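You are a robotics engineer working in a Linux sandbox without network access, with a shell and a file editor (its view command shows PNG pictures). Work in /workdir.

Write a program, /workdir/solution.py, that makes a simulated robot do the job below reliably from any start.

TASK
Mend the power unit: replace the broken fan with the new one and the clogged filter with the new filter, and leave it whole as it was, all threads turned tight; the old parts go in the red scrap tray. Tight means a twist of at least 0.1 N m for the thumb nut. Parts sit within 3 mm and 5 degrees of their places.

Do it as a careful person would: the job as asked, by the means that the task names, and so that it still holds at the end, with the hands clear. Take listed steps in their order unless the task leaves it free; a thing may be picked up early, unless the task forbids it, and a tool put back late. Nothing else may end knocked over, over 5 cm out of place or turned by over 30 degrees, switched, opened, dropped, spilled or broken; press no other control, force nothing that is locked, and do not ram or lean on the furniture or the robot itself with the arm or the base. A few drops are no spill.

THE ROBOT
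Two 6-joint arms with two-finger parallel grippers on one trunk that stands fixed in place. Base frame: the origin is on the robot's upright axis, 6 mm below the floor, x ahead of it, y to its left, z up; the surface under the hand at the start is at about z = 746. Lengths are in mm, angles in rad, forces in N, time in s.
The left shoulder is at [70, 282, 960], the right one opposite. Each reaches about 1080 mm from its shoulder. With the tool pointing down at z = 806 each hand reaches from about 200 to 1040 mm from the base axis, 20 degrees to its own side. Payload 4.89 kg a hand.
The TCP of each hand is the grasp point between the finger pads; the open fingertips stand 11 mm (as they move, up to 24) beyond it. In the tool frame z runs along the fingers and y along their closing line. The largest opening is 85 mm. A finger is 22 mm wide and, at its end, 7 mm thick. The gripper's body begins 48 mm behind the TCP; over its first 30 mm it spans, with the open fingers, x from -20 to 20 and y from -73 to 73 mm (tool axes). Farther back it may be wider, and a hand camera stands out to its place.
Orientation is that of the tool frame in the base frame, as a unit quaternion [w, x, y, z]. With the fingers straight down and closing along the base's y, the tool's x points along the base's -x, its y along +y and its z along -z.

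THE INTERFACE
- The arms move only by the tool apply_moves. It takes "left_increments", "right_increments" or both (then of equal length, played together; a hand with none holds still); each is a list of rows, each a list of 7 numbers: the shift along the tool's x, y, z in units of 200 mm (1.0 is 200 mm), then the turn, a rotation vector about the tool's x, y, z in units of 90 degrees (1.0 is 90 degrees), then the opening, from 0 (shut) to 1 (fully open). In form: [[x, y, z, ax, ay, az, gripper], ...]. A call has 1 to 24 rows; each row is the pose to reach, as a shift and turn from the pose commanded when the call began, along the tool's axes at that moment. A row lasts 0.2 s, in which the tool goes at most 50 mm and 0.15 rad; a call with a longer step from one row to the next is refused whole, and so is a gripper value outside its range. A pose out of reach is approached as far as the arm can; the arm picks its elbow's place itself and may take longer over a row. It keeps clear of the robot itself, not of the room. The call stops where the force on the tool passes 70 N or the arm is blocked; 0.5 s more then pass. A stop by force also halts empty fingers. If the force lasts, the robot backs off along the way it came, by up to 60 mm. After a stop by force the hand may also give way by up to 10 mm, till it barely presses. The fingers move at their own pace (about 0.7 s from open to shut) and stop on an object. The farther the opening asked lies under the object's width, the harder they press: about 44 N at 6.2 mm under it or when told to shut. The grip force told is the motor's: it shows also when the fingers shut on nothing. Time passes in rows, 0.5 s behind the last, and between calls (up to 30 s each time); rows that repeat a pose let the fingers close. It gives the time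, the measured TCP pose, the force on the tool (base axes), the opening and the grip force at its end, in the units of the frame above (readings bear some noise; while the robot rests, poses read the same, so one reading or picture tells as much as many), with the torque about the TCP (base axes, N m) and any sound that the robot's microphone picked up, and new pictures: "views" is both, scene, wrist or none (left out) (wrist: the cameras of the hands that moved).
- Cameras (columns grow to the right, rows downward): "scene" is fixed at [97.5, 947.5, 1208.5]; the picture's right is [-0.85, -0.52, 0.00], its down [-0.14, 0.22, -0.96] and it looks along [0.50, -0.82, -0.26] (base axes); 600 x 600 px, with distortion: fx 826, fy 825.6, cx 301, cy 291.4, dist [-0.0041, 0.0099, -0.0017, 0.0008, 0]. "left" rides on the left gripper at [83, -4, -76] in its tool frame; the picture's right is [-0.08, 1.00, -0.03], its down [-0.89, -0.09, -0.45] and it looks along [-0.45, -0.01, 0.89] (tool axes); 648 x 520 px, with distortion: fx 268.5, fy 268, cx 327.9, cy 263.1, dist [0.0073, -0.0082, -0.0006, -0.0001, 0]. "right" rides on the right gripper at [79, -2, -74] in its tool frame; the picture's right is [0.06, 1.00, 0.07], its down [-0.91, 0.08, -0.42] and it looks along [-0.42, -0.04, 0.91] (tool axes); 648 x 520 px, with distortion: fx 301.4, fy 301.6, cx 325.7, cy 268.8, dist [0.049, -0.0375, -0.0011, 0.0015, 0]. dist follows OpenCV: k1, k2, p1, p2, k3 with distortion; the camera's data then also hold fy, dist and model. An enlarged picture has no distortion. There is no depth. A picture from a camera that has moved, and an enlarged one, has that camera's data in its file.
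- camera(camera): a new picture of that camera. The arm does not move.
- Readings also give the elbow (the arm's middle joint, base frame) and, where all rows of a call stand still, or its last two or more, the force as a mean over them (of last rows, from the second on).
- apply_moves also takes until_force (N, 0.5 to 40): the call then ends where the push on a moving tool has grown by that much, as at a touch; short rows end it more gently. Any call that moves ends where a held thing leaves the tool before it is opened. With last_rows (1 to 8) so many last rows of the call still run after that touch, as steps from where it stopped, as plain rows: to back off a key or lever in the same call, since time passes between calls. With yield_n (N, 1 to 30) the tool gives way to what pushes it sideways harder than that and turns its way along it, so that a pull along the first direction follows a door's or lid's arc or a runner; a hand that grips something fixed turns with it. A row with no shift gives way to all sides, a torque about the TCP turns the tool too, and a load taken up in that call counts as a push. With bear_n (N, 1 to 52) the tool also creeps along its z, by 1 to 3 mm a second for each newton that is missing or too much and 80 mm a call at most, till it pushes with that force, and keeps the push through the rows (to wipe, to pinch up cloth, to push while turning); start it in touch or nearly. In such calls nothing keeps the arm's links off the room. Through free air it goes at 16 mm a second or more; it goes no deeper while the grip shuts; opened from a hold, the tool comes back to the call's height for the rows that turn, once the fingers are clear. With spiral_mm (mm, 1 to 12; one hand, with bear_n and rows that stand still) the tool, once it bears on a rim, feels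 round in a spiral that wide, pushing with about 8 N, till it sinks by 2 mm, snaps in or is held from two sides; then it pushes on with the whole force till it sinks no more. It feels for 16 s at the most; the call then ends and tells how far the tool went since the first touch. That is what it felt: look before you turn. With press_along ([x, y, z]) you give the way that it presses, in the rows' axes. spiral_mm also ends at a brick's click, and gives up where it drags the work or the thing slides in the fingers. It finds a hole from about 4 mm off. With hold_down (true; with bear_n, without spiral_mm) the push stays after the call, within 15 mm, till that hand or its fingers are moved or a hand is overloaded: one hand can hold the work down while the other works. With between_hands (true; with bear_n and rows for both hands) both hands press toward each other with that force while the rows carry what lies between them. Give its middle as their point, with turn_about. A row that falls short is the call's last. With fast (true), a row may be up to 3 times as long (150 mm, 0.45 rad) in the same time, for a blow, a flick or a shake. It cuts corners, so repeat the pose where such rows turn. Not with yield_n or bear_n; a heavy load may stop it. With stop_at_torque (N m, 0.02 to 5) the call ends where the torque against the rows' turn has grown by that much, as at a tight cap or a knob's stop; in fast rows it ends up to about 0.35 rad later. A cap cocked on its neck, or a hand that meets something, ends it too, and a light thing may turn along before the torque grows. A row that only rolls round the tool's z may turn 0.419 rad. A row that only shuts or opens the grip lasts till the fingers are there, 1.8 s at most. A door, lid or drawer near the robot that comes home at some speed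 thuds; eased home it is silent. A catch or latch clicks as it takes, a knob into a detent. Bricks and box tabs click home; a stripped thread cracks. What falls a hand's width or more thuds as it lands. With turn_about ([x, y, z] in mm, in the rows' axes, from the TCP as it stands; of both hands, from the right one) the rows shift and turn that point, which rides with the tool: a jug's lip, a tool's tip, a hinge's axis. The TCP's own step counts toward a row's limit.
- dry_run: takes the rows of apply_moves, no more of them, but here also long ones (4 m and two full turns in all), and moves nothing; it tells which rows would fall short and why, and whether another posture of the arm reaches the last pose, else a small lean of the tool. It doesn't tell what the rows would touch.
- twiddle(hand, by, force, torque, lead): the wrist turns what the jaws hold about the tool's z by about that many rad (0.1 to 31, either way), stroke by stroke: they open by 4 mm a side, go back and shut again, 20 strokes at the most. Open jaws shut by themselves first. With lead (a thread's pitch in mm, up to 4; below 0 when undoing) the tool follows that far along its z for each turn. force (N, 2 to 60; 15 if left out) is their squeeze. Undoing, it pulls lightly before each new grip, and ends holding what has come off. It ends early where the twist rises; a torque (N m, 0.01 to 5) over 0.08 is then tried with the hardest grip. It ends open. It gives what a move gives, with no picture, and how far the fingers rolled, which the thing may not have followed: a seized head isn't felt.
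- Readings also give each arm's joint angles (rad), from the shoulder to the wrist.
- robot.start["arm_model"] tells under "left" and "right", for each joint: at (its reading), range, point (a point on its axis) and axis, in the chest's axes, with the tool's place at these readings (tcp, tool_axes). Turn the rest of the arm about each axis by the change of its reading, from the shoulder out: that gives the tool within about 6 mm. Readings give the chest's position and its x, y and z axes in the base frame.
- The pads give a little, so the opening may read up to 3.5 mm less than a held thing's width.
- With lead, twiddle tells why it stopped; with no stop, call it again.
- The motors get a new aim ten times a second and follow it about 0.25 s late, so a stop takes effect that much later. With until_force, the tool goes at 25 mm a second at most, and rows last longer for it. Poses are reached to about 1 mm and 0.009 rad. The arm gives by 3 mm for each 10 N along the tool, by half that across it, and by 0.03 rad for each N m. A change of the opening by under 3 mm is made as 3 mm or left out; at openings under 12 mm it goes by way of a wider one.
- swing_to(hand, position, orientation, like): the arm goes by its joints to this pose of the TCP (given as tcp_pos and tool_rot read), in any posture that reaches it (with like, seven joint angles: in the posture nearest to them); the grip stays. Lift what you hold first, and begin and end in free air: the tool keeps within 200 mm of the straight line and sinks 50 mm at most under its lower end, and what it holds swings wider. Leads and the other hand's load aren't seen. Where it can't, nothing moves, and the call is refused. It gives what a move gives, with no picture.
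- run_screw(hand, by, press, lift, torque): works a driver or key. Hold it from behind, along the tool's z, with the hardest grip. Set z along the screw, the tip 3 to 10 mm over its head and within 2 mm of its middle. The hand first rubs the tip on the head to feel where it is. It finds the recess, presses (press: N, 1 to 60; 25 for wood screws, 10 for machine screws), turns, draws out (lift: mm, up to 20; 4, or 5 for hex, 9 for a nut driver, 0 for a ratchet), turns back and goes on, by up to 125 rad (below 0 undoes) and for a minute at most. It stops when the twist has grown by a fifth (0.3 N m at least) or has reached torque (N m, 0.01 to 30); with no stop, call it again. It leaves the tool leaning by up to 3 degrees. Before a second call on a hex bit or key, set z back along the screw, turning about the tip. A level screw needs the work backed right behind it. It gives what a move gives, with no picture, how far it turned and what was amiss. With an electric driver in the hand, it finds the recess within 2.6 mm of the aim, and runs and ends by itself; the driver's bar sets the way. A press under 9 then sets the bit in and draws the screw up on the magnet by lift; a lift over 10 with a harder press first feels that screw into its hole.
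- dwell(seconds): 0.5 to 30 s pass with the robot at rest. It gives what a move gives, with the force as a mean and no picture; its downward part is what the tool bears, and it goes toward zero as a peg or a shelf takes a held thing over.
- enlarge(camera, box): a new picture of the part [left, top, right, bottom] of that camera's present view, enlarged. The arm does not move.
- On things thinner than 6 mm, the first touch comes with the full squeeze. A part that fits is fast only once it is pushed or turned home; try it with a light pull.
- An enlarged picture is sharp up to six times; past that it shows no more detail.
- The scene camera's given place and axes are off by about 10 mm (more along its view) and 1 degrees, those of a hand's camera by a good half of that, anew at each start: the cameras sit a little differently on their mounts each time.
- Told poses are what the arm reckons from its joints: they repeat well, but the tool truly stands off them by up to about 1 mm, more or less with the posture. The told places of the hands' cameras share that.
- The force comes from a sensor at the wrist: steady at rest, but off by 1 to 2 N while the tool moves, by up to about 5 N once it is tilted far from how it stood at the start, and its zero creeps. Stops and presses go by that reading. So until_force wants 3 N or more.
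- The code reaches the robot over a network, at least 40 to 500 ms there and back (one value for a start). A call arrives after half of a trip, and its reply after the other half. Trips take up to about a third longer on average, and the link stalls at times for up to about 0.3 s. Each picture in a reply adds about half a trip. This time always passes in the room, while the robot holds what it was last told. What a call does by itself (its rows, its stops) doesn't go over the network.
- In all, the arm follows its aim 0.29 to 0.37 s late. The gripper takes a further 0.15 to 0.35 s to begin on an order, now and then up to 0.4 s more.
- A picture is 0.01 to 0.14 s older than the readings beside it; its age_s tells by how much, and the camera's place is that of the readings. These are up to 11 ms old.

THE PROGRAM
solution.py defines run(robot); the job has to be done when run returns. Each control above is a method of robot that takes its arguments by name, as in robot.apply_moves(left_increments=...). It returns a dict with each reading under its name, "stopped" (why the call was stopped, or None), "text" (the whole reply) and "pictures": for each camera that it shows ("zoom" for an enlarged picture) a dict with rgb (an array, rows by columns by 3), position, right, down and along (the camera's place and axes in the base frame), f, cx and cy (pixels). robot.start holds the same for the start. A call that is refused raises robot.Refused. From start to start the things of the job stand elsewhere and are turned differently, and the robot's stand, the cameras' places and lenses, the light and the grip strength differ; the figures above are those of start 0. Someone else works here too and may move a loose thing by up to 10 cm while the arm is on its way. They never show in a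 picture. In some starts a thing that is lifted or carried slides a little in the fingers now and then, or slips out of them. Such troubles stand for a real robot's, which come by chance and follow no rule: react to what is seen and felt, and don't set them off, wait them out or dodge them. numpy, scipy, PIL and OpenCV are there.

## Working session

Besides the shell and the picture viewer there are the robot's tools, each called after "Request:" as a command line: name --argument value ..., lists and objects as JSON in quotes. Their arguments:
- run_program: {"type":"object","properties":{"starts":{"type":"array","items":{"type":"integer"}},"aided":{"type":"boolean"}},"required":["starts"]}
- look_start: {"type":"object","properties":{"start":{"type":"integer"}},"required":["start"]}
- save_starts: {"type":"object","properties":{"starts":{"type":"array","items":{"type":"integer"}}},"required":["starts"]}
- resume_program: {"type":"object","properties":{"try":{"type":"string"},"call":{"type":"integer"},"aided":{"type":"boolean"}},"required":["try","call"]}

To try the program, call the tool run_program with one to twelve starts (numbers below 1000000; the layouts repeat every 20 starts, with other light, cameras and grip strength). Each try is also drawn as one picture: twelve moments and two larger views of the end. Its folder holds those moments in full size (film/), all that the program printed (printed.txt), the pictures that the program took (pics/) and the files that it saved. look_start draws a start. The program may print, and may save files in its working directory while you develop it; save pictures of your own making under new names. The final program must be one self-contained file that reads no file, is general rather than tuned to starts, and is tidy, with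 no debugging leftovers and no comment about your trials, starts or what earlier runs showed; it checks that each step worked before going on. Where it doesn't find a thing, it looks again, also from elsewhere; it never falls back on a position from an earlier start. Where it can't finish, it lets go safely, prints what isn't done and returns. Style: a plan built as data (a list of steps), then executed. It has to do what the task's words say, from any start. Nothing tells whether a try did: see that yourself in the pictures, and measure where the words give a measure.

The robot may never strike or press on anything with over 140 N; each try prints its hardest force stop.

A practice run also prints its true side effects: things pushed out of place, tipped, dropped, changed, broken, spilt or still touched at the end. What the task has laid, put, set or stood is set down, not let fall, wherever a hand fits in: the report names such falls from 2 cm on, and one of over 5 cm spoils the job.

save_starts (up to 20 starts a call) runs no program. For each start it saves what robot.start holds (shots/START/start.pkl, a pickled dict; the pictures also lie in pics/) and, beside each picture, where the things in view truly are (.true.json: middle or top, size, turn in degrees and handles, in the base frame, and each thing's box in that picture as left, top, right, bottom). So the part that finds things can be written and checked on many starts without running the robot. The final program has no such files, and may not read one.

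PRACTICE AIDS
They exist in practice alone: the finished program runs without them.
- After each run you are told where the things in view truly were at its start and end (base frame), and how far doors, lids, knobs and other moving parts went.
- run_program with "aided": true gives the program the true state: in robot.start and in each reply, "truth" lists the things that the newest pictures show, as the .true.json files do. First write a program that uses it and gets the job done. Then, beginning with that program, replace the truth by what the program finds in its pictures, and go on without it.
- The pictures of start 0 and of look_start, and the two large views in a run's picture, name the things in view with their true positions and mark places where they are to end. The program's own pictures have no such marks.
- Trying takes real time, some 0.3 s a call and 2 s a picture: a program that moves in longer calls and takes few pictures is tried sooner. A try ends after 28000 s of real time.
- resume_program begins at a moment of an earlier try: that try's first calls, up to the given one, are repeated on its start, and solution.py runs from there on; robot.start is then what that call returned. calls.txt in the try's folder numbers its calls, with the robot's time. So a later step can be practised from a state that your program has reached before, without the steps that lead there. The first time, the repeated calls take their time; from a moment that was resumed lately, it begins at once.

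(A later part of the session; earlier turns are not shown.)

Request:
run_program --starts '[10,5]' --aided true

```text
start 10: the program ran to its end; ended at 498 s after 29 calls; force stops 0; side effects: none; picture: runs/005_start10/film.png
truly, at the start (base frame, mm): new fan middle [844.0, -143.0, 758.0], turned -177.0 degrees; new filter middle [763.0, -222.0, 753.0], turned -115.0 degrees; fan guard middle [860.0, 21.0, 834.0], turned -105.0 degrees; thumb nut middle [847.0, 44.0, 845.0], turned -105.0 degrees; thumb nut middle [873.0, -2.0, 845.0], turned -105.0 degrees; broken fan middle [860.0, 21.0, 814.0], turned -105.0 degrees; clogged filter middle [860.0, 21.0, 827.0], turned -105.0 degrees; red scrap tray top [855.0, 184.0, 753.0], turned 83.0 degrees; red scrap tray middle [855.0, 184.0, 762.0], turned -97.0 degrees; filter rest middle [746.0, -154.0, 755.0], turned -61.0 degrees; vented power unit middle [853.0, 0.0, 798.0], turned -105.0 degrees
truly, at the end (base frame, mm): new fan middle [844.0, -143.0, 758.0], turned -177.0 degrees; new filter middle [763.0, -222.0, 753.0], turned -115.0 degrees; fan guard middle [862.0, 19.0, 834.0], turned -107.0 degrees; thumb nut middle [849.0, 42.0, 845.0], turned -107.0 degrees; thumb nut middle [874.0, -5.0, 845.0], turned -127.0 degrees; broken fan middle [862.0, 19.0, 814.0], turned -107.0 degrees; clogged filter middle [862.0, 19.0, 827.0], turned -107.0 degrees; red scrap tray top [855.0, 184.0, 753.0], turned 83.0 degrees; vented power unit middle [854.0, -3.0, 798.0], turned -107.0 degrees; filter rest middle [746.0, -154.0, 755.0], turned -61.0 degrees; red scrap tray middle [855.0, 184.0, 762.0], turned -97.0 degrees; leaflet middle [1164.0, -60.0, 887.0], turned -115.0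 degrees
n row 7 (right hand): the force on the tool changed by as much as was asked; the commanded pose now lies on the row's line, as far along as the tool got
down t 301.6 cmd [873.9  -4.  871.9] meas [873.9  -4.  871.9] drot [0. 0. 0.] F [-0.1  1.2  0. ] T [-0.16, 0.0, 0.01] w 14.1 gf 16.4
[{'name': 'thumb nut', 'centre': [848.0, 43.0, 845.0], 'size': [15.0, 15.0, 14.0], 'yaw': -106.0, 'tilt': 0, 'foot_top_z': [838.0, 852.0]}, {'name': 'thumb nut', 'centre': [874.0, -4.0, 848.0], 'size': [15.0, 15.0, 14.0], 'yaw': 112.0, 'tilt': 0, 'foot_top_z': [841.0, 855.0]}]
tw t 368.3 cmd [873.9  -4.  871.9] meas [874.7  -3.5 868. ] drot [   1.22   -0.27 -129.68] F [ 0.4  1.  -0.5] T [-0.12, 0.03, -0.02] w 22.1 gf 0.1
fingers rolled: 17.977 | strokes: 7 379.5846474170685
[{'name': 'thumb nut', 'centre': [848.0, 43.0, 845.0], 'size': [15.0, 15.0, 14.0], 'yaw': -106.0, 'tilt': 0, 'foot_top_z': [838.0, 852.0]}, {'name': 'thumb nut', 'centre': [874.0, -4.0, 846.0], 'size': [15.0, 15.0, 14.0], 'yaw': 162.0, 'tilt': 0, 'foot_top_z': [839.0, 853.0]}] [{'name': 'vented power unit', 'centre': [854.0, -2.0, 798.0], 'size': [124.0, 88.0, 98.0], 'yaw': -107.0, 'tilt': 0, 'foot_top_z': [749.0, 847.0]}]
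tw t 435.9 cmd [873.9  -4.  871.9] meas [874.1  -4.7 867.4] drot [ -1.43   0.54 101.92] F [0.4 0.8 0.2] T [-0.11, 0.04, -0.02] w 21.6 gf 0.0
fingers rolled: 6.423 | strokes: 7 452.9868710041046
[{'name': 'thumb nut', 'centre': [849.0, 42.0, 845.0], 'size': [15.0, 15.0, 14.0], 'yaw': -107.0, 'tilt': 0, 'foot_top_z': [838.0, 852.0]}, {'name': 'thumb nut', 'centre': [874.0, -5.0, 846.0], 'size': [15.0, 15.0, 14.0], 'yaw': 155.0, 'tilt': 0, 'foot_top_z': [839.0, 853.0]}] [{'name': 'vented power unit', 'centre': [854.0, -2.0, 798.0], 'size': [124.0, 88.0, 98.0], 'yaw': -107.0, 'tilt': 0, 'foot_top_z': [749.0, 847.0]}]
tw t 493.3 cmd [873.9  -4.  871.9] meas [874.1  -4.9 866.6] drot [ -2.13   0.76 120.91] F [-0.1  1.3 -0.5] T [-0.17, -0.05, 0.0] w 22.9 gf 0.0
fingers rolled: 4.643 | strokes: 7 | stopped: the twist at the wrist rose to the torque asked for 518.8239641189575
[{'name': 'thumb nut', 'centre': [849.0, 42.0, 845.0], 'size': [15.0, 15.0, 14.0], 'yaw': -107.0, 'tilt': 0, 'foot_top_z': [838.0, 852.0]}, {'name': 'thumb nut', 'centre': [874.0, -5.0, 845.0], 'size': [15.0, 15.0, 14.0], 'yaw': -127.0, 'tilt': 0, 'foot_top_z': [838.0, 852.0]}] [{'name': 'vented power unit', 'centre': [854.0, -3.0, 798.0], 'size': [124.0, 88.0, 98.0], 'yaw': -107.0, 'tilt': 0, 'foot_top_z': [749.0, 847.0]}]

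start 5: the program ran to its end; ended at 356 s after 27 calls; force stops 0; side effects: none; picture: runs/005_start5/film.png
truly, at the start (base frame, mm): new fan middle [739.0, -136.0, 745.0], turned 15.0 degrees; new filter middle [585.0, -209.0, 748.0], turned -110.0 degrees; fan guard middle [707.0, 53.0, 828.0], turned -87.0 degrees; thumb nut middle [685.0, 72.0, 840.0], turned 122.0 degrees; thumb nut middle [728.0, 34.0, 840.0], turned -163.0 degrees; broken fan middle [707.0, 53.0, 805.0], turned -87.0 degrees; clogged filter middle [707.0, 53.0, 820.0], turned -87.0 degrees; red scrap tray top [737.0, 206.0, 739.0], turned 67.0 degrees; red scrap tray middle [737.0, 206.0, 748.0], turned -113.0 degrees; filter rest middle [603.0, -237.0, 741.0], turned -84.0 degrees; blue data lead middle [748.0, 495.0, 738.0]; vented power unit middle [707.0, 28.0, 788.0], turned -87.0 degrees; blue plug middle [857.0, 481.0, 740.0], turned -85.0 degrees; blue plug middle [816.0, 562.0, 740.0], turned -71.0 degrees; green plug middle [746.0, 613.0, 740.0], turned -47.0 degrees
truly, at the end (base frame, mm): new fan middle [739.0, -136.0, 745.0], turned 15.0 degrees; new filter middle [585.0, -209.0, 748.0], turned -110.0 degrees; fan guard middle [707.0, 53.0, 828.0], turned -87.0 degrees; thumb nut middle [686.0, 72.0, 840.0], turned 122.0 degrees; thumb nut middle [729.0, 34.0, 839.0], turned 75.0 degrees; broken fan middle [707.0, 53.0, 805.0], turned -87.0 degrees; clogged filter middle [707.0, 53.0, 820.0], turned -87.0 degrees; red scrap tray top [737.0, 206.0, 739.0], turned 67.0 degrees; vented power unit middle [707.0, 28.0, 788.0], turned -87.0 degrees; red scrap tray middle [737.0, 206.0, 748.0], turned -113.0 degrees; leaflet middle [958.0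, 20.0, 866.0], turned -85.0 degrees; filter rest middle [603.0, -237.0, 741.0], turned -84.0 degrees; blue data lead middle [748.0, 495.0, 738.0]; blue plug middle [857.0, 481.0, 740.0], turned -85.0 degrees; blue plug middle [816.0, 562.0, 740.0], turned -71.0 degrees; green plug middle [746.0, 613.0, 740.0], turned -47.0 degrees
P stopped in row 12 (right hand): the force on the tool changed by as much as was asked; the commanded pose now lies on the row's line, as far along as the tool got
down t 192.6 cmd [729.4  32.9 863.6] meas [729.4  32.9 863.6] drot [0. 0. 0.] F [-0.1  0.4  0.9] T [-0.01, -0.07, 0.02] w 15.1 gf 20.9
[{'name': 'thumb nut', 'centre': [686.0, 72.0, 840.0], 'size': [16.0, 16.0, 15.0], 'yaw': 122.0, 'tilt': 0, 'foot_top_z': [832.0, 847.0]}, {'name': 'thumb nut', 'centre': [729.0, 34.0, 844.0], 'size': [16.0, 16.0, 15.0], 'yaw': -137.0, 'tilt': 0, 'foot_top_z': [836.0, 852.0]}]
tw t 260.7 cmd [729.4  32.9 863.6] meas [729.3  32.9 860.6] drot [ 1.    0.41 49.46] F [-0.6  0.   0.4] T [0.02, -0.09, 0.02] w 24.1 gf 0.0
fingers rolled: 21.118 | strokes: 7 305.63426971435547
[{'name': 'thumb nut', 'centre': [686.0, 72.0, 840.0], 'size': [16.0, 16.0, 15.0], 'yaw': 122.0, 'tilt': 0, 'foot_top_z': [832.0, 847.0]}, {'name': 'thumb nut', 'centre': [729.0, 34.0, 841.0], 'size': [16.0, 16.0, 15.0], 'yaw': 92.0, 'tilt': 0, 'foot_top_z': [834.0, 849.0]}] [{'name': 'vented power unit', 'centre': [707.0, 28.0, 788.0], 'size': [135.0, 96.0, 106.0], 'yaw': -87.0, 'tilt': 0, 'foot_top_z': [735.0, 841.0]}]
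tw t 323.7 cmd [729.4  32.9 863.6] meas [728.8  32.6 859.4] drot [ 0.85 -0.43 29.26] F [-0.4 -0.4  0.6] T [0.05, -0.03, 0.01] w 24.1 gf 0.0
fingers rolled: 16.057 | strokes: 6 381.55272459983826
[{'name': 'thumb nut', 'centre': [686.0, 72.0, 840.0], 'size': [16.0, 16.0, 15.0], 'yaw': 122.0, 'tilt': 0, 'foot_top_z': [832.0, 847.0]}, {'name': 'thumb nut', 'centre': [729.0, 34.0, 840.0], 'size': [16.0, 16.0, 15.0], 'yaw': -108.0, 'tilt': 0, 'foot_top_z': [832.0, 847.0]}] [{'name': 'vented power unit', 'centre': [707.0, 28.0, 788.0], 'size': [135.0, 96.0, 106.0], 'yaw': -87.0, 'tilt': 0, 'foot_top_z': [735.0, 841.0]}]
tw t 350.6 cmd [729.4  32.9 863.6] meas [728.8  32.6 859. ] drot [ 0.77 -0.09 77.94] F [-0.6 -0.2  0.3] T [0.03, -0.08, 0.0] w 24.1 gf 0.2
fingers rolled: 2.443 | strokes: 3 | stopped: the twist at the wrist rose to the torque asked for 419.0205578804016
[{'name': 'thumb nut', 'centre': [686.0, 72.0, 840.0], 'size': [16.0, 16.0, 15.0], 'yaw': 122.0, 'tilt': 0, 'foot_top_z': [832.0, 847.0]}, {'name': 'thumb nut', 'centre': [729.0, 34.0, 839.0], 'size': [16.0, 16.0, 15.0], 'yaw': 75.0, 'tilt': 0, 'foot_top_z': [832.0, 847.0]}] [{'name': 'vented power unit', 'centre': [707.0, 28.0, 788.0], 'size': [135.0, 96.0, 106.0], 'yaw': -87.0, 'tilt': 0, 'foot_top_z': [735.0, 841.0]}]
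```

```bash
cd /workdir; for d in runs/005* runs/006*; do echo $d; sed -e "s/'name': 'thumb nut', 'centre': //g; s/'size': \[[0-9., ]*\], //g; s/'foot_top_z'//g" $d/printed.txt | cut -c1-330; done
```

```text
runs/005_start10
0 every row is in reach
4 every row is in reach
8 right hand would fall short: row 1 (row 1: joint 3 at its end (1 is at the shoulder); short by 8.0 mm and 0.0 rad; no clear posture reaches the last pose from here; it does with the tool turned by [0.367, -0.367, 0.0] rad about the base axes)
12 right hand would fall short: row 1 (row 1: joint 3 at its end (1 is at the shoulder); short by 12.0 mm and 0.0 rad; no clear posture reaches the last pose from here; it does with the tool turned by [0.367, -0.367, 0.0] rad about the base axes)
20 right hand would fall short: row 1 (row 1: joint 3 at its end (1 is at the shoulder); short by 21.0 mm and 0.0 rad; no clear posture reaches the last pose from here; it does with the tool turned by [0.367, -0.367, 0.0] rad about the base axes)
at nut t 5.3 cmd [873.  -2. 865.] meas [872.6  -2.3 865.2] drot [ 0.   -0.11  0.  ] F [-0.2  0.5  0.8] T [-0.06, -0.03, 0.01] w 34.9 gf 0.1
[0.328, 1.368, 0.0, 0.045, 1.415, 1.571, 0.328] right joints allow a turn about the tool's z of: [2.618, -3.316]
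tw t 79.9 cmd [873.  -2. 865.] meas [873.4  -2.4 866.2] drot [ 0.77 -0.51 94.29] F [ 0.1  1.1 -0.2] T [-0.16, -0.01, 0.0] w 22.5 gf 0.0
fingers rolled: -10.001 | strokes: 7 [0.323, 1.379, 0.0, 0.021, 1.401, 1.557, -1.323] 90.91342282295227
[{[847.0, 44.0, 845.0], 'yaw': -106.0, 'tilt': 0, : [838.0, 852.0]}, {[873.0, -3.0, 846.0], 'yaw': 103.0, 'tilt': 0, : [839.0, 853.0]}]
tw t 150.6 cmd [873.  -2. 865.] meas [874.1  -3.  866.7] drot [  0.95   0.6  -56.3 ] F [ 0.   1.  -0.4] T [-0.14, -0.02, 0.0] w 22.5 gf 0.0
fingers rolled: -5.707 | strokes: 7 [0.321, 1.377, 0.0, 0.023, 1.403, 1.553, 1.304] 159.36402773857117
[{[847.0, 44.0, 845.0], 'yaw': -106.0, 'tilt': 0, : [838.0, 852.0]}, {[873.0, -3.0, 847.0], 'yaw': 70.0, 'tilt': 0, : [840.0, 854.0]}]
tw t 222.4 cmd [873.  -2. 865.] meas [873.5  -3.3 867.7] drot [  1.07   1.19 -56.3 ] F [ 0.3  0.8 -0.7] T [-0.1, 0.04, 0.01] w 22.5 gf 0.0
fingers rolled: -6.301 | strokes: 7 [0.319, 1.37, 0.0, 0.035, 1.405, 1.545, 1.302] 230.2008740901947
[{[847.0, 44.0, 845.0], 'yaw': -106.0, 'tilt': 0, : [838.0, 852.0]}, {[873.0, -3.0, 848.0], 'yaw': 71.0, 'tilt': 0, : [840.0, 855.0]}]
tw t 294.8 cmd [873.  -2. 865.] meas [873.7  -3.9 867.7] drot [  0.95   0.95 -53.38] F [ 0.7  1.1 -0.1] T [-0.13, 0.07, 0.01] w 22.5 gf 0.1
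fingers rolled: -6.458 | strokes: 7 [0.319, 1.375, 0.0, 0.024, 1.4, 1.548, 1.251] 294.70838260650635
[{[847.0, 44.0, 845.0], 'yaw': -106.0, 'tilt': 0, : [838.0, 852.0]}, {[873.0, -3.0, 848.0], 'yaw': 72.0, 'tilt': 0, : [841.0, 855.0]}]
lift t 297.5 cmd [873.7  -3.9 871.7] meas [873.9  -4.1 869.9] drot [ 0.1  -0.05 -0.  ] F [-1.7  0.  -5.3] T [-0.09, -0.05, -0.02] w 14.1 gf 15.7
turned t 299.6 cmd [873.7  -3.9 871.7] meas [873.4  -3.8 872.2] drot [ 0.11 -0.23  0.23] F [ 2.4  3.5 -6.1] T [-0.1, -0.07, -0.02] w 14.1 gf 16.0
STOP stopped in row 7 (right hand): the force on the tool changed by as much as was asked; the commanded pose now lies on the row's line, as far along as the tool got
down t 301.6 cmd [873.9  -4.  871.9] meas [873.9  -4.  871.9] drot [0. 0. 0.] F [-0.1  1.2  0. ] T [-0.16, 0.0, 0.01] w 14.1 gf 16.4
[{[848.0, 43.0, 845.0], 'yaw': -106.0, 'tilt': 0, : [838.0, 852.0]}, {[874.0, -4.0, 848.0], 'yaw': 112.0, 'tilt': 0, : [841.0, 855.0]}]
tw t 368.3 cmd [873.9  -4.  871.9] meas [874.7  -3.5 868. ] drot [   1.22   -0.27 -129.68] F [ 0.4  1.  -0.5] T [-0.12, 0.03, -0.02] w 22.1 gf 0.1
fingers rolled: 17.977 | strokes: 7 379.5846474170685
[{[848.0, 43.0, 845.0], 'yaw': -106.0, 'tilt': 0, : [838.0, 852.0]}, {[874.0, -4.0, 846.0], 'yaw': 162.0, 'tilt': 0, : [839.0, 853.0]}] [{'name': 'vented power unit', 'centre': [854.0, -2.0, 798.0], 'yaw': -107.0, 'tilt': 0, : [749.0, 847.0]}]
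tw t 435.9 cmd [873.9  -4.  871.9] meas [874.1  -4.7 867.4] drot [ -1.43   0.54 101.92] F [0.4 0.8 0.2] T [-0.11, 0.04, -0.02] w 21.6 gf 0.0
fingers rolled: 6.423 | strokes: 7 452.9868710041046
[{[849.0, 42.0, 845.0], 'yaw': -107.0, 'tilt': 0, : [838.0, 852.0]}, {[874.0, -5.0, 846.0], 'yaw': 155.0, 'tilt': 0, : [839.0, 853.0]}] [{'name': 'vented power unit', 'centre': [854.0, -2.0, 798.0], 'yaw': -107.0, 'tilt': 0, : [749.0, 847.0]}]
tw t 493.3 cmd [873.9  -4.  871.9] meas [874.1  -4.9 866.6] drot [ -2.13   0.76 120.91] F [-0.1  1.3 -0.5] T [-0.17, -0.05, 0.0] w 22.9 gf 0.0
fingers rolled: 4.643 | strokes: 7 | stopped: the twist at the wrist rose to the torque asked for 518.8239641189575
[{[849.0, 42.0, 845.0], 'yaw': -107.0, 'tilt': 0, : [838.0, 852.0]}, {[874.0, -5.0, 845.0], 'yaw': -127.0, 'tilt': 0, : [838.0, 852.0]}] [{'name': 'vented power unit', 'centre': [854.0, -3.0, 798.0], 'yaw': -107.0, 'tilt': 0, : [749.0, 847.0]}]
runs/005_start5
0 every row is in reach
4 every row is in reach
8 every row is in reach
12 every row is in reach
20 every row is in reach
at nut t 6.2 cmd [728.  34. 859.] meas [727.7  34.5 858.9] drot [ 0.    0.   -0.11] F [-0.5  0.4  0.3] T [-0.05, -0.06, 0.01] w 35.6 gf 0.1
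[0.431, 0.876, 0.0, 1.035, 1.911, 1.571, 0.433] right joints allow a turn about the tool's z of: [2.618, -3.491]
tw t 75.5 cmd [728.  34. 859.] meas [728.7  32.6 861.3] drot [  -0.54    0.54 -179.88] F [ 0.2  0.3 -0.2] T [-0.02, 0.02, 0.02] w 24.1 gf 0.1
fingers rolled: -15.708 | strokes: 6 [0.426, 0.876, 0.0, 1.028, 1.901, 1.564, -2.717] 101.45890879631042
[{[686.0, 72.0, 840.0], 'yaw': 122.0, 'tilt': 0, : [832.0, 847.0]}, {[728.0, 34.0, 842.0], 'yaw': 22.0, 'tilt': 0, : [834.0, 849.0]}]
tw t 138.4 cmd [728.  34. 859.] meas [728.6  32.9 862.9] drot [  -0.72   -0.72 -179.65] F [-0.7 -0.2 -0.1] T [0.02, -0.07, 0.02] w 24.1 gf 0.0
fingers rolled: -12.566 | strokes: 5 [0.429, 0.881, 0.0, 1.014, 1.881, 1.574, -2.717] 169.74961948394775
[{[686.0, 72.0, 840.0], 'yaw': 122.0, 'tilt': 0, : [832.0, 847.0]}, {[729.0, 34.0, 843.0], 'yaw': 23.0, 'tilt': 0, : [835.0, 851.0]}]
tw t 185.5 cmd [728.  34. 859.] meas [729.4  32.8 868.8] drot [  -0.72   -0.54 -179.65] F [-0.6 -0.2 -1. ] T [0.01, -0.09, -0.01] w 15.1 gf 38.6
fingers rolled: -9.425 | strokes: 4 | stopped: it has come off its thread and is still held [0.429, 0.876, 0.0, 1.009, 1.874, 1.574, -2.717] 224.36123085021973
[{[686.0, 72.0, 840.0], 'yaw': 122.0, 'tilt': 0, : [832.0, 847.0]}, {[729.0, 33.0, 849.0], 'yaw': -157.0, 'tilt': 1, : [841.0, 857.0]}]
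lift t 187.8 cmd [729.4  32.8 872.8] meas [729.4  32.7 872.5] drot [0. 0. 0.] F [-0.8 -0.3 -0.7] T [0.07, -0.11, 0.0] w 15.1 gf 20.2
turned t 189.3 cmd [729.4  32.8 872.8] meas [728.6  33.2 872.6] drot [  -0.49   -0.81 -160.07] F [-0.5  0.  -0.7] T [0.02, -0.06, -0.01] w 15.1 gf 20.4
STOP stopped in row 12 (right hand): the force on the tool changed by as much as was asked; the commanded pose now lies on the row's line, as far along as the tool got
down t 192.6 cmd [729.4  32.9 863.6] meas [729.4  32.9 863.6] drot [0. 0. 0.] F [-0.1  0.4  0.9] T [-0.01, -0.07, 0.02] w 15.1 gf 20.9
[{[686.0, 72.0, 840.0], 'yaw': 122.0, 'tilt': 0, : [832.0, 847.0]}, {[729.0, 34.0, 844.0], 'yaw': -137.0, 'tilt': 0, : [836.0, 852.0]}]
tw t 260.7 cmd [729.4  32.9 863.6] meas [729.3  32.9 860.6] drot [ 1.    0.41 49.46] F [-0.6  0.   0.4] T [0.02, -0.09, 0.02] w 24.1 gf 0.0
fingers rolled: 21.118 | strokes: 7 305.63426971435547
[{[686.0, 72.0, 840.0], 'yaw': 122.0, 'tilt': 0, : [832.0, 847.0]}, {[729.0, 34.0, 841.0], 'yaw': 92.0, 'tilt': 0, : [834.0, 849.0]}] [{'name': 'vented power unit', 'centre': [707.0, 28.0, 788.0], 'yaw': -87.0, 'tilt': 0, : [735.0, 841.0]}]
tw t 323.7 cmd [729.4  32.9 863.6] meas [728.8  32.6 859.4] drot [ 0.85 -0.43 29.26] F [-0.4 -0.4  0.6] T [0.05, -0.03, 0.01] w 24.1 gf 0.0
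fingers rolled: 16.057 | strokes: 6 381.55272459983826
[{[686.0, 72.0, 840.0], 'yaw': 122.0, 'tilt': 0, : [832.0, 847.0]}, {[729.0, 34.0, 840.0], 'yaw': -108.0, 'tilt': 0, : [832.0, 847.0]}] [{'name': 'vented power unit', 'centre': [707.0, 28.0, 788.0], 'yaw': -87.0, 'tilt': 0, : [735.0, 841.0]}]
tw t 350.6 cmd [729.4  32.9 863.6] meas [728.8  32.6 859. ] drot [ 0.77 -0.09 77.94] F [-0.6 -0.2  0.3] T [0.03, -0.08, 0.0] w 24.1 gf 0.2
fingers rolled: 2.443 | strokes: 3 | stopped: the twist at the wrist rose to the torque asked for 419.0205578804016
[{[686.0, 72.0, 840.0], 'yaw': 122.0, 'tilt': 0, : [832.0, 847.0]}, {[729.0, 34.0, 839.0], 'yaw': 75.0, 'tilt': 0, : [832.0, 847.0]}] [{'name': 'vented power unit', 'centre': [707.0, 28.0, 788.0], 'yaw': -87.0, 'tilt': 0, : [735.0, 841.0]}]
runs/006*sed: can't read runs/006*/printed.txt: No such file or directory
```

```bash
cd /workdir
cat > dev/p1_geometry.py <<'EOF'
# ---------------------------------------------------------------- geometry

UP = np.array([0.0, 0.0, 1.0])


def shift(x=0.0, y=0.0, z=0.0):
    T = np.eye(4)
    T[:3, 3] = x, y, z
    return T


def turn(x=0.0, y=0.0, z=0.0):
    T = np.eye(4)
    T[:3, :3] = Rotation.from_rotvec([x, y, z]).as_matrix()
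    return T


DOWN = turn(y=np.pi)


def inverse(T):
    return np.linalg.inv(T)


def moved(T, points):
    return np.asarray(points, float) @ T[:3, :3].T + T[:3, 3]


def norm(v):
    return np.linalg.norm(v, axis=-1)


def rotvec(T):
    return Rotation.from_matrix(T[:3, :3]).as_rotvec()


def wrapped(angle, period=2 * np.pi):
    return (angle + period / 2) % period - period / 2


def yaw_of(T):
    return np.arctan2(T[1, 0] - T[0, 1], T[0, 0] + T[1, 1])


def tilt_of(T):
    return np.arccos(np.clip(T[2, 2], -1, 1))


def level(position, yaw=0.0):
    return shift(*position) @ turn(z=yaw)


def at_height(T, z):
    return shift(z=z - T[2, 3]) @ T


def grid(*axes):
    return np.stack(np.meshgrid(*axes, indexing="ij"), -1).reshape(-1, len(axes)).astype(float)

EOF
cat > dev/head.py <<'EOF'
import cv2
import numpy as np
from scipy.optimize import least_squares
from scipy.spatial.transform import Rotation

EOF
cat > dev/x_gather.py <<'EOF'
import pickle
class Hand:
    def __init__(s,robot,name):
        s.robot=robot; s.name=name; s.side=1 if name=='left' else -1; s.read(robot.start); s.opening=85
        p=robot.start['pictures'][name]; s.lens=p
        C=np.eye(4); C[:3,:3]=np.array([p['right'],p['down'],p['along']]).T; C[:3,3]=p['position']
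        s.mount=inverse(s.pose)@C
    def read(s,d):
        w,x,y,z=d[s.name+'_tool_rot']; T=shift(*d[s.name+'_tcp_pos']); T[:3,:3]=Rotation.from_quat([x,y,z,w]).as_matrix(); s.pose=T; s.d=d
    def spare(s,T):
        z=T[:3,2]; w=T[:3,3]-242*z-[60,420*s.side,960]
        q=np.arctan2(w[1],w[0])+s.side*np.arcsin(133.5/np.hypot(w[0],w[1]))
        u=np.array([np.cos(q),np.sin(q),0]); a=np.cross(z,np.cross(UP,u)); w=w-100*a/norm(a)
        return 817-np.hypot(w@u,w[2])
    def inreach(s,T):
        while s.spare(T)<15:
            d=np.array([60,420*s.side])-T[:2,3]; T=shift(*(3*d/norm(d)))@T
        return T
    def go(s,T,opening=None,step=45,hold=1,**kw):
        if opening is not None: s.opening=opening
        for _ in range(8):
            A=s.pose; ya,yb=yaw_of(A@DOWN),yaw_of(T@DOWN)
            la,lb=rotvec(turn(z=-ya)@A@DOWN),rotvec(turn(z=-yb)@T@DOWN)
            n=int(np.ceil(max(1e-3,norm(T[:3,3]-A[:3,3])/step,(abs(yb-ya)+norm(lb-la))/0.145)))
            rows=[]
            for k in range(1,min(n,24-hold)+1):
                t=k/n; D=inverse(A)@level(A[:3,3]+t*(T[:3,3]-A[:3,3]),ya+t*(yb-ya))@turn(*(la+t*(lb-la)))@DOWN
                rows.append([*(D[:3,3]/200).tolist(),*(rotvec(D)/(np.pi/2)).tolist(),s.opening/85])
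            d=s.robot.apply_moves(**{s.name+'_increments':rows+rows[-1:]*hold},**kw); s.read(d)
            if d['stopped'] or len(rows)==n: return d
    def zoom(s,P,half):
        c=moved(inverse(s.pose@s.mount),P); L=s.lens; H,W=L['rgb'].shape[:2]
        h=float(np.clip(half*L['f']/c[2]*norm(c)/c[2],H/12,H/2)); w=h*W/H
        u=float(np.clip(L['cx']+L['f']*c[0]/c[2],w,W-w)); v=float(np.clip(L['cy']+L['f']*c[1]/c[2],h,H-h))
        return s.robot.enlarge(camera=s.name,box=[round(u-w),round(v-h),round(u+w),round(v+h)])
def run(robot):
    out=[]; truth={}
    def keep(tag,h,d):
        for t in d.get('truth',[]):
            if 'centre' in t: truth[t['name']]=t
        pics=d['pictures']; out.append(dict(tag=tag,hand=h.name,pose=h.pose,opening=h.opening,pic=pics.get('zoom') or pics.get(h.name),force=d.get(h.name+'_contact_force')))
    for t in robot.start['truth']:
        if 'centre' in t: truth[t['name']]=t
    hands=[Hand(robot,'left'),Hand(robot,'right')]
    for h in hands: h.go(shift(480,480*h.side,1060)@DOWN,15)
    for h in hands:
        keep('survey',h,h.go(shift(600,60+160*h.side,1060)@DOWN,views='wrist'))
        g=np.array(truth['fan guard']['centre']); table=truth['new fan']['foot_top_z'][0]
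        a=np.radians(truth['fan guard']['yaw']); u=g+[22*np.cos(a),22*np.sin(a),-25]
        keep('far_unit',h,h.zoom(u,100))
        keep('over',h,h.go(h.inreach(shift(u[0]-50,u[1]+170*h.side,1050)@DOWN),views='wrist'))
        for yaw,dz,off,tl in ((0,250,(-20,0),0),(-1.3,170,(0,0),0),(0,170,(0,0),0),(1.3,170,(0,0),0),(0,170,(-80,0),-0.35)):
            h.go(h.inreach(shift(u[0]+off[0],u[1]+off[1],table+dz)@turn(z=yaw)@turn(y=tl)@DOWN),85)
            keep('cal',h,h.zoom(u,85))
        others=[np.array(truth[n]['centre']) for n in ('new fan','new filter','filter rest','red scrap tray') if n in truth]
        rad=[40,40,30,100] if len(others)==4 else [40,60,100][:len(others)]
        spots=[np.array([u[0]-130,u[1]+dy,table]) for dy in range(-100,101,10)]
        sp=max(spots,key=lambda p:min(norm(p[:2]-o[:2])-r for o,r in zip(others,rad)))
        h.go(shift(*sp+[0,0,170])@DOWN,15); h.go(shift(*sp+[0,0,31])@DOWN)
        d=h.go(shift(*sp+[0,0,18])@DOWN,step=1,until_force=4,hold=0); keep('touch',h,d)
        h.go(shift(*sp+[0,0,170])@DOWN,70)
        for n in (['new fan','new filter'] if h.side<0 else ['red scrap tray']):
            if n not in truth: continue
            c=np.array(truth[n]['centre'])
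            h.go(h.inreach(shift(c[0]+10,c[1],table+160)@DOWN)); keep(n,h,h.zoom(c,60 if h.side<0 else 115))
        h.go(shift(480,480*h.side,1060)@DOWN,15)
    pickle.dump(dict(shots=out,truth=truth),open('data.pkl','wb'))
EOF
cat dev/head.py dev/p1_geometry.py dev/x_gather.py > solution.py
```

```text
(no output)
```

Request:
run_program --starts '[100,101,102,103,104,105,106,107,108,109]' --aided true

```text
start 100: the program ran to its end; ended at 83 s after 44 calls; force stops 0; side effects: none; picture: runs/006_start100/film.png
truly, at the start (base frame, mm): new fan middle [715.0, -201.0, 755.0], turned -3.0 degrees; new filter middle [873.0, -230.0, 750.0], turned -102.0 degrees; fan guard middle [874.0, 21.0, 831.0], turned -115.0 degrees; thumb nut middle [865.0, 46.0, 843.0], turned 31.0 degrees; thumb nut middle [883.0, -4.0, 843.0], turned 118.0 degrees; broken fan middle [874.0, 21.0, 811.0], turned -115.0 degrees; clogged filter middle [874.0, 21.0, 824.0], turned -115.0 degrees; red scrap tray top [854.0, 182.0, 750.0], turned 104.0 degrees; filter rest middle [925.0, -253.0, 764.0], turned 143.0 degrees; red scrap tray middle [854.0, 182.0, 760.0], turned -76.0 degrees; vented power unit middle [864.0, 1.0, 795.0], turned -115.0 degrees; leaflet middle [1070.0, -139.0, 874.0], turned -89.0 degrees
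truly, at the end (base frame, mm): new fan middle [715.0, -201.0, 755.0], turned -3.0 degrees; new filter middle [873.0, -230.0, 750.0], turned -102.0 degrees; fan guard middle [874.0, 21.0, 831.0], turned -115.0 degrees; thumb nut middle [865.0, 46.0, 843.0], turned 31.0 degrees; thumb nut middle [883.0, -4.0, 843.0], turned 118.0 degrees; broken fan middle [874.0, 21.0, 811.0], turned -115.0 degrees; clogged filter middle [874.0, 21.0, 824.0], turned -115.0 degrees; red scrap tray top [854.0, 182.0, 750.0], turned 104.0 degrees

start 101: the program ran to its end; ended at 80 s after 44 calls; force stops 0; side effects: none; picture: runs/006_start101/film.png
truly, at the start (base frame, mm): new fan middle [680.0, -201.0, 741.0], turned 22.0 degrees; new filter middle [574.0, -182.0, 735.0], turned -107.0 degrees; fan guard middle [601.0, 16.0, 817.0], turned -85.0 degrees; thumb nut middle [580.0, 33.0, 828.0], turned -85.0 degrees; thumb nut middle [621.0, -1.0, 829.0], turned -136.0 degrees; broken fan middle [601.0, 16.0, 796.0], turned -85.0 degrees; clogged filter middle [601.0, 16.0, 809.0], turned -85.0 degrees; red scrap tray top [598.0, 179.0, 735.0], turned 46.0 degrees; filter rest middle [546.0, -228.0, 737.0], turned -93.0 degrees; red scrap tray middle [598.0, 179.0, 744.0], turned -134.0 degrees; vented power unit middle [602.0, -6.0, 780.0], turned -85.0 degrees; blue plug middle [749.0, 350.0, 736.0], turned -78.0 degrees; blue data lead middle [702.0, 428.0, 734.0]; leaflet middle [834.0, 70.0, 856.0], turned -105.0 degrees
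truly, at the end (base frame, mm): new fan middle [680.0, -201.0, 741.0], turned 22.0 degrees; new filter middle [574.0, -182.0, 735.0], turned -107.0 degrees; fan guard middle [601.0, 16.0, 817.0], turned -85.0 degrees; thumb nut middle [580.0, 33.0, 828.0], turned -85.0 degrees; thumb nut middle [621.0, -1.0, 829.0], turned -136.0 degrees; broken fan middle [601.0, 16.0, 796.0], turned -85.0 degrees; clogged filter middle [601.0, 16.0, 809.0], turned -85.0 degrees; red scrap tray top [598.0, 179.0, 735.0], turned 46.0 degrees; blue data lead middle [702.0, 428.0, 734.0]; filter rest middle [546.0, -228.0, 737.0], turned -93.0 degrees; blue plug middle [749.0, 350.0, 736.0], turned -78.0 degrees

start 102: the program ran to its end; ended at 68 s after 44 calls; force stops 0; side effects: none; picture: runs/006_start102/film.png
truly, at the start (base frame, mm): new fan middle [668.0, -236.0, 748.0], turned 141.0 degrees; new filter middle [754.0, -226.0, 752.0], turned -113.0 degrees; fan guard middle [670.0, 34.0, 825.0], turned -85.0 degrees; thumb nut middle [649.0, 51.0, 837.0], turned 11.0 degrees; thumb nut middle [690.0, 17.0, 836.0], turned -92.0 degrees; broken fan middle [670.0, 34.0, 804.0], turned -85.0 degrees; clogged filter middle [670.0, 34.0, 817.0], turned -85.0 degrees; red scrap tray top [602.0, 202.0, 743.0], turned 81.0 degrees; red scrap tray middle [602.0, 202.0, 753.0], turned -99.0 degrees; blue plug middle [720.0, 413.0, 744.0], turned -81.0 degrees; blue data lead middle [615.0, 448.0, 742.0]; filter rest middle [774.0, -248.0, 745.0], turned -138.0 degrees; blue plug middle [693.0, 500.0, 744.0], turned -90.0 degrees; vented power unit middle [671.0, 12.0, 788.0], turned -85.0 degrees
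truly, at the end (base frame, mm): new fan middle [668.0, -236.0, 748.0], turned 141.0 degrees; new filter middle [754.0, -226.0, 752.0], turned -113.0 degrees; fan guard middle [670.0, 34.0, 825.0], turned -85.0 degrees; thumb nut middle [649.0, 51.0, 837.0], turned 11.0 degrees; thumb nut middle [690.0, 17.0, 836.0], turned -92.0 degrees; broken fan middle [670.0, 34.0, 804.0], turned -85.0 degrees; clogged filter middle [670.0, 34.0, 817.0], turned -85.0 degrees; red scrap tray top [602.0, 202.0, 743.0], turned 81.0 degrees; blue data lead middle [615.0, 448.0, 742.0]; blue plug middle [693.0, 500.0, 744.0], turned -90.0 degrees; blue plug middle [720.0, 413.0, 744.0], turned -81.0 degrees; green plug middle [715.0, 609.0, 744.0], turned -40.0 degrees; red scrap tray middle [602.0, 202.0, 753.0], turned -99.0 degrees

start 103: the program ran to its end; ended at 72 s after 44 calls; force stops 0; side effects: none; picture: runs/006_start103/film.png
truly, at the start (base frame, mm): new fan middle [728.0, -46.0, 741.0], turned -169.0 degrees; new filter middle [826.0, -184.0, 736.0], turned -75.0 degrees; fan guard middle [876.0, -37.0, 818.0], turned -98.0 degrees; thumb nut middle [860.0, -16.0, 829.0], turned 82.0 degrees; thumb nut middle [893.0, -59.0, 830.0], turned 79.0 degrees; broken fan middle [876.0, -37.0, 797.0], turned -98.0 degrees; clogged filter middle [876.0, -37.0, 811.0], turned -98.0 degrees; red scrap tray top [846.0, 172.0, 736.0], turned 72.0 degrees; filter rest middle [777.0, -212.0, 738.0], turned -95.0 degrees; red scrap tray middle [846.0, 172.0, 745.0], turned -108.0 degrees; blue plug middle [888.0, 364.0, 737.0], turned -147.0 degrees
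truly, at the end (base frame, mm): new fan middle [728.0, -46.0, 741.0], turned -169.0 degrees; new filter middle [826.0, -184.0, 736.0], turned -75.0 degrees; fan guard middle [876.0, -37.0, 818.0], turned -98.0 degrees; thumb nut middle [860.0, -16.0, 829.0], turned 82.0 degrees; thumb nut middle [893.0, -59.0, 830.0], turned 79.0 degrees; broken fan middle [876.0, -37.0, 797.0], turned -98.0 degrees; clogged filter middle [876.0, -37.0, 811.0], turned -98.0 degrees; red scrap tray top [846.0, 172.0, 736.0], turned 72.0 degrees

start 104: the program ran to its end; ended at 76 s after 44 calls; force stops 0; side effects: none; picture: runs/006_start104/film.png
truly, at the start (base frame, mm): new fan middle [875.0, -157.0, 740.0], turned 50.0 degrees; new filter middle [738.0, -163.0, 741.0], turned -88.0 degrees; fan guard middle [838.0, 7.0, 819.0], turned -62.0 degrees; thumb nut middle [811.0, 15.0, 831.0], turned -62.0 degrees; thumb nut middle [864.0, -1.0, 831.0], turned -62.0 degrees; broken fan middle [838.0, 7.0, 798.0], turned -62.0 degrees; clogged filter middle [838.0, 7.0, 812.0], turned -62.0 degrees; red scrap tray top [755.0, 186.0, 734.0], turned 114.0 degrees; red scrap tray middle [755.0, 186.0, 743.0], turned -66.0 degrees; filter rest middle [753.0, -202.0, 736.0], turned -100.0 degrees
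truly, at the end (base frame, mm): new fan middle [875.0, -157.0, 740.0], turned 50.0 degrees; new filter middle [738.0, -163.0, 741.0], turned -88.0 degrees; fan guard middle [838.0, 7.0, 819.0], turned -62.0 degrees; thumb nut middle [811.0, 15.0, 831.0], turned -62.0 degrees; thumb nut middle [864.0, -1.0, 831.0], turned -62.0 degrees; broken fan middle [838.0, 7.0, 798.0], turned -62.0 degrees; clogged filter middle [838.0, 7.0, 812.0], turned -62.0 degrees; red scrap tray top [755.0, 186.0, 734.0], turned 114.0 degrees; blue data lead middle [763.0, 467.0, 733.0]

start 105: the program ran to its end; ended at 68 s after 44 calls; force stops 0; side effects: none; picture: runs/006_start105/film.png
truly, at the start (base frame, mm): new fan middle [739.0, -136.0, 745.0], turned 15.0 degrees; new filter middle [585.0, -209.0, 748.0], turned -110.0 degrees; fan guard middle [707.0, 53.0, 828.0], turned -87.0 degrees; thumb nut middle [685.0, 72.0, 840.0], turned 122.0 degrees; thumb nut middle [728.0, 34.0, 840.0], turned -163.0 degrees; broken fan middle [707.0, 53.0, 805.0], turned -87.0 degrees; clogged filter middle [707.0, 53.0, 820.0], turned -87.0 degrees; red scrap tray top [737.0, 206.0, 739.0], turned 67.0 degrees; filter rest middle [603.0, -237.0, 741.0], turned -84.0 degrees; red scrap tray middle [737.0, 206.0, 748.0], turned -113.0 degrees; vented power unit middle [707.0, 28.0, 788.0], turned -87.0 degrees; blue data lead middle [748.0, 495.0, 738.0]
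truly, at the end (base frame, mm): new fan middle [739.0, -136.0, 745.0], turned 15.0 degrees; new filter middle [585.0, -209.0, 748.0], turned -110.0 degrees; fan guard middle [707.0, 53.0, 828.0], turned -87.0 degrees; thumb nut middle [685.0, 72.0, 840.0], turned 122.0 degrees; thumb nut middle [728.0, 34.0, 840.0], turned -163.0 degrees; broken fan middle [707.0, 53.0, 805.0], turned -87.0 degrees; clogged filter middle [707.0, 53.0, 820.0], turned -87.0 degrees; red scrap tray top [737.0, 206.0, 739.0], turned 67.0 degrees; filter rest middle [603.0, -237.0, 741.0], turned -84.0 degrees; blue data lead middle [748.0, 495.0, 738.0]; green plug middle [746.0, 613.0, 740.0], turned -47.0 degrees

start 106: the program ran to its end; ended at 78 s after 44 calls; force stops 0; side effects: none; picture: runs/006_start106/film.png
truly, at the start (base frame, mm): new fan middle [605.0, 77.0, 740.0], turned -173.0 degrees; new filter middle [574.0, -131.0, 741.0], turned -99.0 degrees; fan guard middle [501.0, 47.0, 815.0], turned -98.0 degrees; thumb nut middle [486.0, 68.0, 826.0], turned -98.0 degrees; thumb nut middle [517.0, 26.0, 827.0], turned 62.0 degrees; broken fan middle [501.0, 47.0, 795.0], turned -98.0 degrees; clogged filter middle [501.0, 47.0, 808.0], turned -98.0 degrees; red scrap tray top [524.0, 225.0, 735.0], turned 85.0 degrees; filter rest middle [527.0, -134.0, 737.0], turned -131.0 degrees; red scrap tray middle [524.0, 225.0, 744.0], turned -95.0 degrees; blue data lead middle [586.0, 435.0, 734.0]; vented power unit middle [497.0, 26.0, 779.0], turned -98.0 degrees; blue plug middle [695.0, 443.0, 736.0], turned -50.0 degrees; blue plug middle [610.0, 550.0, 736.0], turned -37.0 degrees; leaflet middle [812.0, 10.0, 862.0], turned -77.0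 degrees; green plug middle [609.0, 601.0, 736.0], turned -61.0 degrees
truly, at the end (base frame, mm): new fan middle [605.0, 77.0, 740.0], turned -173.0 degrees; new filter middle [574.0, -131.0, 741.0], turned -99.0 degrees; fan guard middle [501.0, 47.0, 815.0], turned -98.0 degrees; thumb nut middle [486.0, 68.0, 826.0], turned -98.0 degrees; thumb nut middle [517.0, 26.0, 827.0], turned 62.0 degrees; broken fan middle [501.0, 47.0, 795.0], turned -98.0 degrees; clogged filter middle [501.0, 47.0, 808.0], turned -98.0 degrees; red scrap tray top [524.0, 225.0, 735.0], turned 85.0 degrees; blue data lead middle [586.0, 435.0, 734.0]; blue plug middle [610.0, 550.0, 736.0], turned -37.0 degrees; green plug middle [609.0, 601.0, 736.0], turned -61.0 degrees; blue plug middle [695.0, 443.0, 736.0], turned -50.0 degrees; red scrap tray middle [524.0, 225.0, 744.0], turned -95.0 degrees

start 107: the program ran to its end; ended at 73 s after 44 calls; force stops 0; side effects: none; picture: runs/006_start107/film.png
truly, at the start (base frame, mm): new fan middle [450.0, 112.0, 747.0], turned -17.0 degrees; new filter middle [499.0, 6.0, 751.0], turned -62.0 degrees; fan guard middle [575.0, 220.0, 823.0], turned -63.0 degrees; thumb nut middle [550.0, 228.0, 834.0], turned -63.0 degrees; thumb nut middle [600.0, 212.0, 835.0], turned 179.0 degrees; broken fan middle [575.0, 220.0, 803.0], turned -63.0 degrees; clogged filter middle [575.0, 220.0, 816.0], turned -63.0 degrees; red scrap tray top [578.0, 392.0, 742.0], turned 105.0 degrees; filter rest middle [487.0, 31.0, 743.0], turned -19.0 degrees; red scrap tray middle [578.0, 392.0, 751.0], turned -75.0 degrees; vented power unit middle [585.0, 199.0, 787.0], turned -63.0 degrees; blue data lead middle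 [527.0, 657.0, 740.0]; blue plug middle [558.0, 731.0, 742.0], turned -33.0 degrees; blue plug middle [604.0, 728.0, 742.0], turned -44.0 degrees; leaflet middle [818.0, 235.0, 869.0], turned -86.0 degrees
truly, at the end (base frame, mm): new fan middle [450.0, 112.0, 747.0], turned -17.0 degrees; new filter middle [499.0, 6.0, 751.0], turned -62.0 degrees; fan guard middle [575.0, 220.0, 823.0], turned -63.0 degrees; thumb nut middle [550.0, 228.0, 834.0], turned -63.0 degrees; thumb nut middle [600.0, 212.0, 835.0], turned 179.0 degrees; broken fan middle [575.0, 220.0, 803.0], turned -63.0 degrees; clogged filter middle [575.0, 220.0, 816.0], turned -63.0 degrees; red scrap tray top [578.0, 392.0, 742.0], turned 105.0 degrees; red scrap tray middle [578.0, 392.0, 751.0], turned -75.0 degrees; blue data lead middle [527.0, 657.0, 740.0]; blue plug middle [558.0, 731.0, 742.0], turned -33.0 degrees; vented power unit middle [585.0, 199.0, 787.0], turned -63.0 degrees; blue plug middle [604.0, 728.0, 742.0], turned -44.0 degrees

start 108: the program ran to its end; ended at 73 s after 44 calls; force stops 0; side effects: none; picture: runs/006_start108/film.png
truly, at the start (base frame, mm): new fan middle [646.0, 85.0, 742.0], turned 8.0 degrees; new filter middle [544.0, -83.0, 743.0], turned -114.0 degrees; fan guard middle [543.0, 188.0, 817.0], turned -96.0 degrees; thumb nut middle [526.0, 209.0, 828.0], turned -91.0 degrees; thumb nut middle [559.0, 168.0, 828.0], turned -39.0 degrees; broken fan middle [543.0, 188.0, 796.0], turned -96.0 degrees; clogged filter middle [543.0, 188.0, 809.0], turned -96.0 degrees; red scrap tray top [582.0, 365.0, 736.0], turned 115.0 degrees; blue plug middle [613.0, 605.0, 737.0], turned -105.0 degrees; blue plug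 middle [652.0, 656.0, 737.0], turned -114.0 degrees; blue data lead middle [546.0, 664.0, 735.0]; red scrap tray middle [582.0, 365.0, 745.0], turned -65.0 degrees; filter rest middle [499.0, -95.0, 739.0], turned -109.0 degrees; green plug middle [559.0, 729.0, 737.0], turned -108.0 degrees; vented power unit middle [539.0, 166.0, 781.0], turned -96.0 degrees; leaflet middle [853.0, 270.0, 860.0], turned -76.0 degrees
truly, at the end (base frame, mm): new fan middle [646.0, 85.0, 742.0], turned 8.0 degrees; new filter middle [544.0, -83.0, 743.0], turned -114.0 degrees; fan guard middle [543.0, 188.0, 817.0], turned -96.0 degrees; thumb nut middle [526.0, 209.0, 828.0], turned -91.0 degrees; thumb nut middle [559.0, 168.0, 828.0], turned -39.0 degrees; broken fan middle [543.0, 188.0, 796.0], turned -96.0 degrees; clogged filter middle [543.0, 188.0, 809.0], turned -96.0 degrees; red scrap tray top [582.0, 365.0, 736.0], turned 115.0 degrees; red scrap tray middle [582.0, 365.0, 745.0], turned -65.0 degrees; blue plug middle [613.0, 605.0, 737.0], turned -105.0 degrees; blue data lead middle [546.0, 664.0, 735.0]; blue plug middle [652.0, 656.0, 737.0], turned -114.0 degrees; green plug middle [559.0, 729.0, 737.0], turned -108.0 degrees; vented power unit middle [539.0, 166.0, 781.0], turned -96.0 degrees

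start 109: the program ran to its end; ended at 69 s after 44 calls; force stops 0; side effects: none; picture: runs/006_start109/film.png
truly, at the start (base frame, mm): new fan middle [687.0, -122.0, 750.0], turned -138.0 degrees; new filter middle [835.0, -186.0, 751.0], turned -112.0 degrees; fan guard middle [730.0, 58.0, 826.0], turned -95.0 degrees; thumb nut middle [714.0, 79.0, 837.0], turned 102.0 degrees; thumb nut middle [747.0, 38.0, 837.0], turned 23.0 degrees; broken fan middle [730.0, 58.0, 805.0], turned -96.0 degrees; clogged filter middle [730.0, 58.0, 818.0], turned -96.0 degrees; red scrap tray top [640.0, 193.0, 745.0], turned 123.0 degrees; red scrap tray middle [640.0, 193.0, 754.0], turned -57.0 degrees; vented power unit middle [727.0, 36.0, 789.0], turned -96.0 degrees; blue data lead middle [685.0, 432.0, 743.0]; filter rest middle [827.0, -228.0, 747.0], turned -120.0 degrees; blue plug middle [752.0, 483.0, 746.0], turned -26.0 degrees; blue plug middle [733.0, 523.0, 746.0], turned -36.0 degrees
truly, at the end (base frame, mm): new fan middle [687.0, -122.0, 750.0], turned -138.0 degrees; new filter middle [835.0, -186.0, 751.0], turned -112.0 degrees; fan guard middle [730.0, 58.0, 826.0], turned -95.0 degrees; thumb nut middle [714.0, 79.0, 837.0], turned 102.0 degrees; thumb nut middle [747.0, 38.0, 837.0], turned 23.0 degrees; broken fan middle [730.0, 58.0, 805.0], turned -96.0 degrees; clogged filter middle [730.0, 58.0, 818.0], turned -96.0 degrees; red scrap tray top [640.0, 193.0, 745.0], turned 123.0 degrees; blue data lead middle [685.0, 432.0, 743.0]; blue plug middle [733.0, 523.0, 746.0], turned -36.0 degrees; blue plug middle [752.0, 483.0, 746.0], turned -26.0 degrees
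```

```bash
cd /workdir; ls runs/*start100/
```

```text
calls.txt
data.pkl
film
film.png
pics
printed.txt
solution.py
```

```bash
cd /workdir
cat > dev/data.py <<'EOF'
import pickle,glob,numpy as np,cv2
from PIL import Image
def load(s): return pickle.load(open(sorted(glob.glob(f'/workdir/runs/*_start{s}/data.pkl'))[0],'rb'))
def sheet(ims,out,cols,scale=1.0):
    ims=[np.ascontiguousarray(i if i.ndim==3 else np.dstack([i]*3)).astype(np.uint8) for i in ims]
    ims=[cv2.resize(i,None,fx=scale,fy=scale,interpolation=cv2.INTER_AREA) for i in ims]
    h=max(i.shape[0] for i in ims); w=max(i.shape[1] for i in ims); rows=(len(ims)+cols-1)//cols
    W=np.zeros((h*rows,w*cols,3),np.uint8)
    for k,i in enumerate(ims): W[k//cols*h:k//cols*h+i.shape[0],k%cols*w:k%cols*w+i.shape[1]]=i
    Image.fromarray(W).save(out)
EOF
cd dev; python3 -c "
from data import *
ims=[]
for s in range(100,110):
    D=load(s)
    ims+=[x['pic']['rgb'] for x in D['shots'] if x['tag']=='over'][::-1]
sheet(ims,'/tmp/m.png',4,0.68)
"
```

```text
(no output)
```

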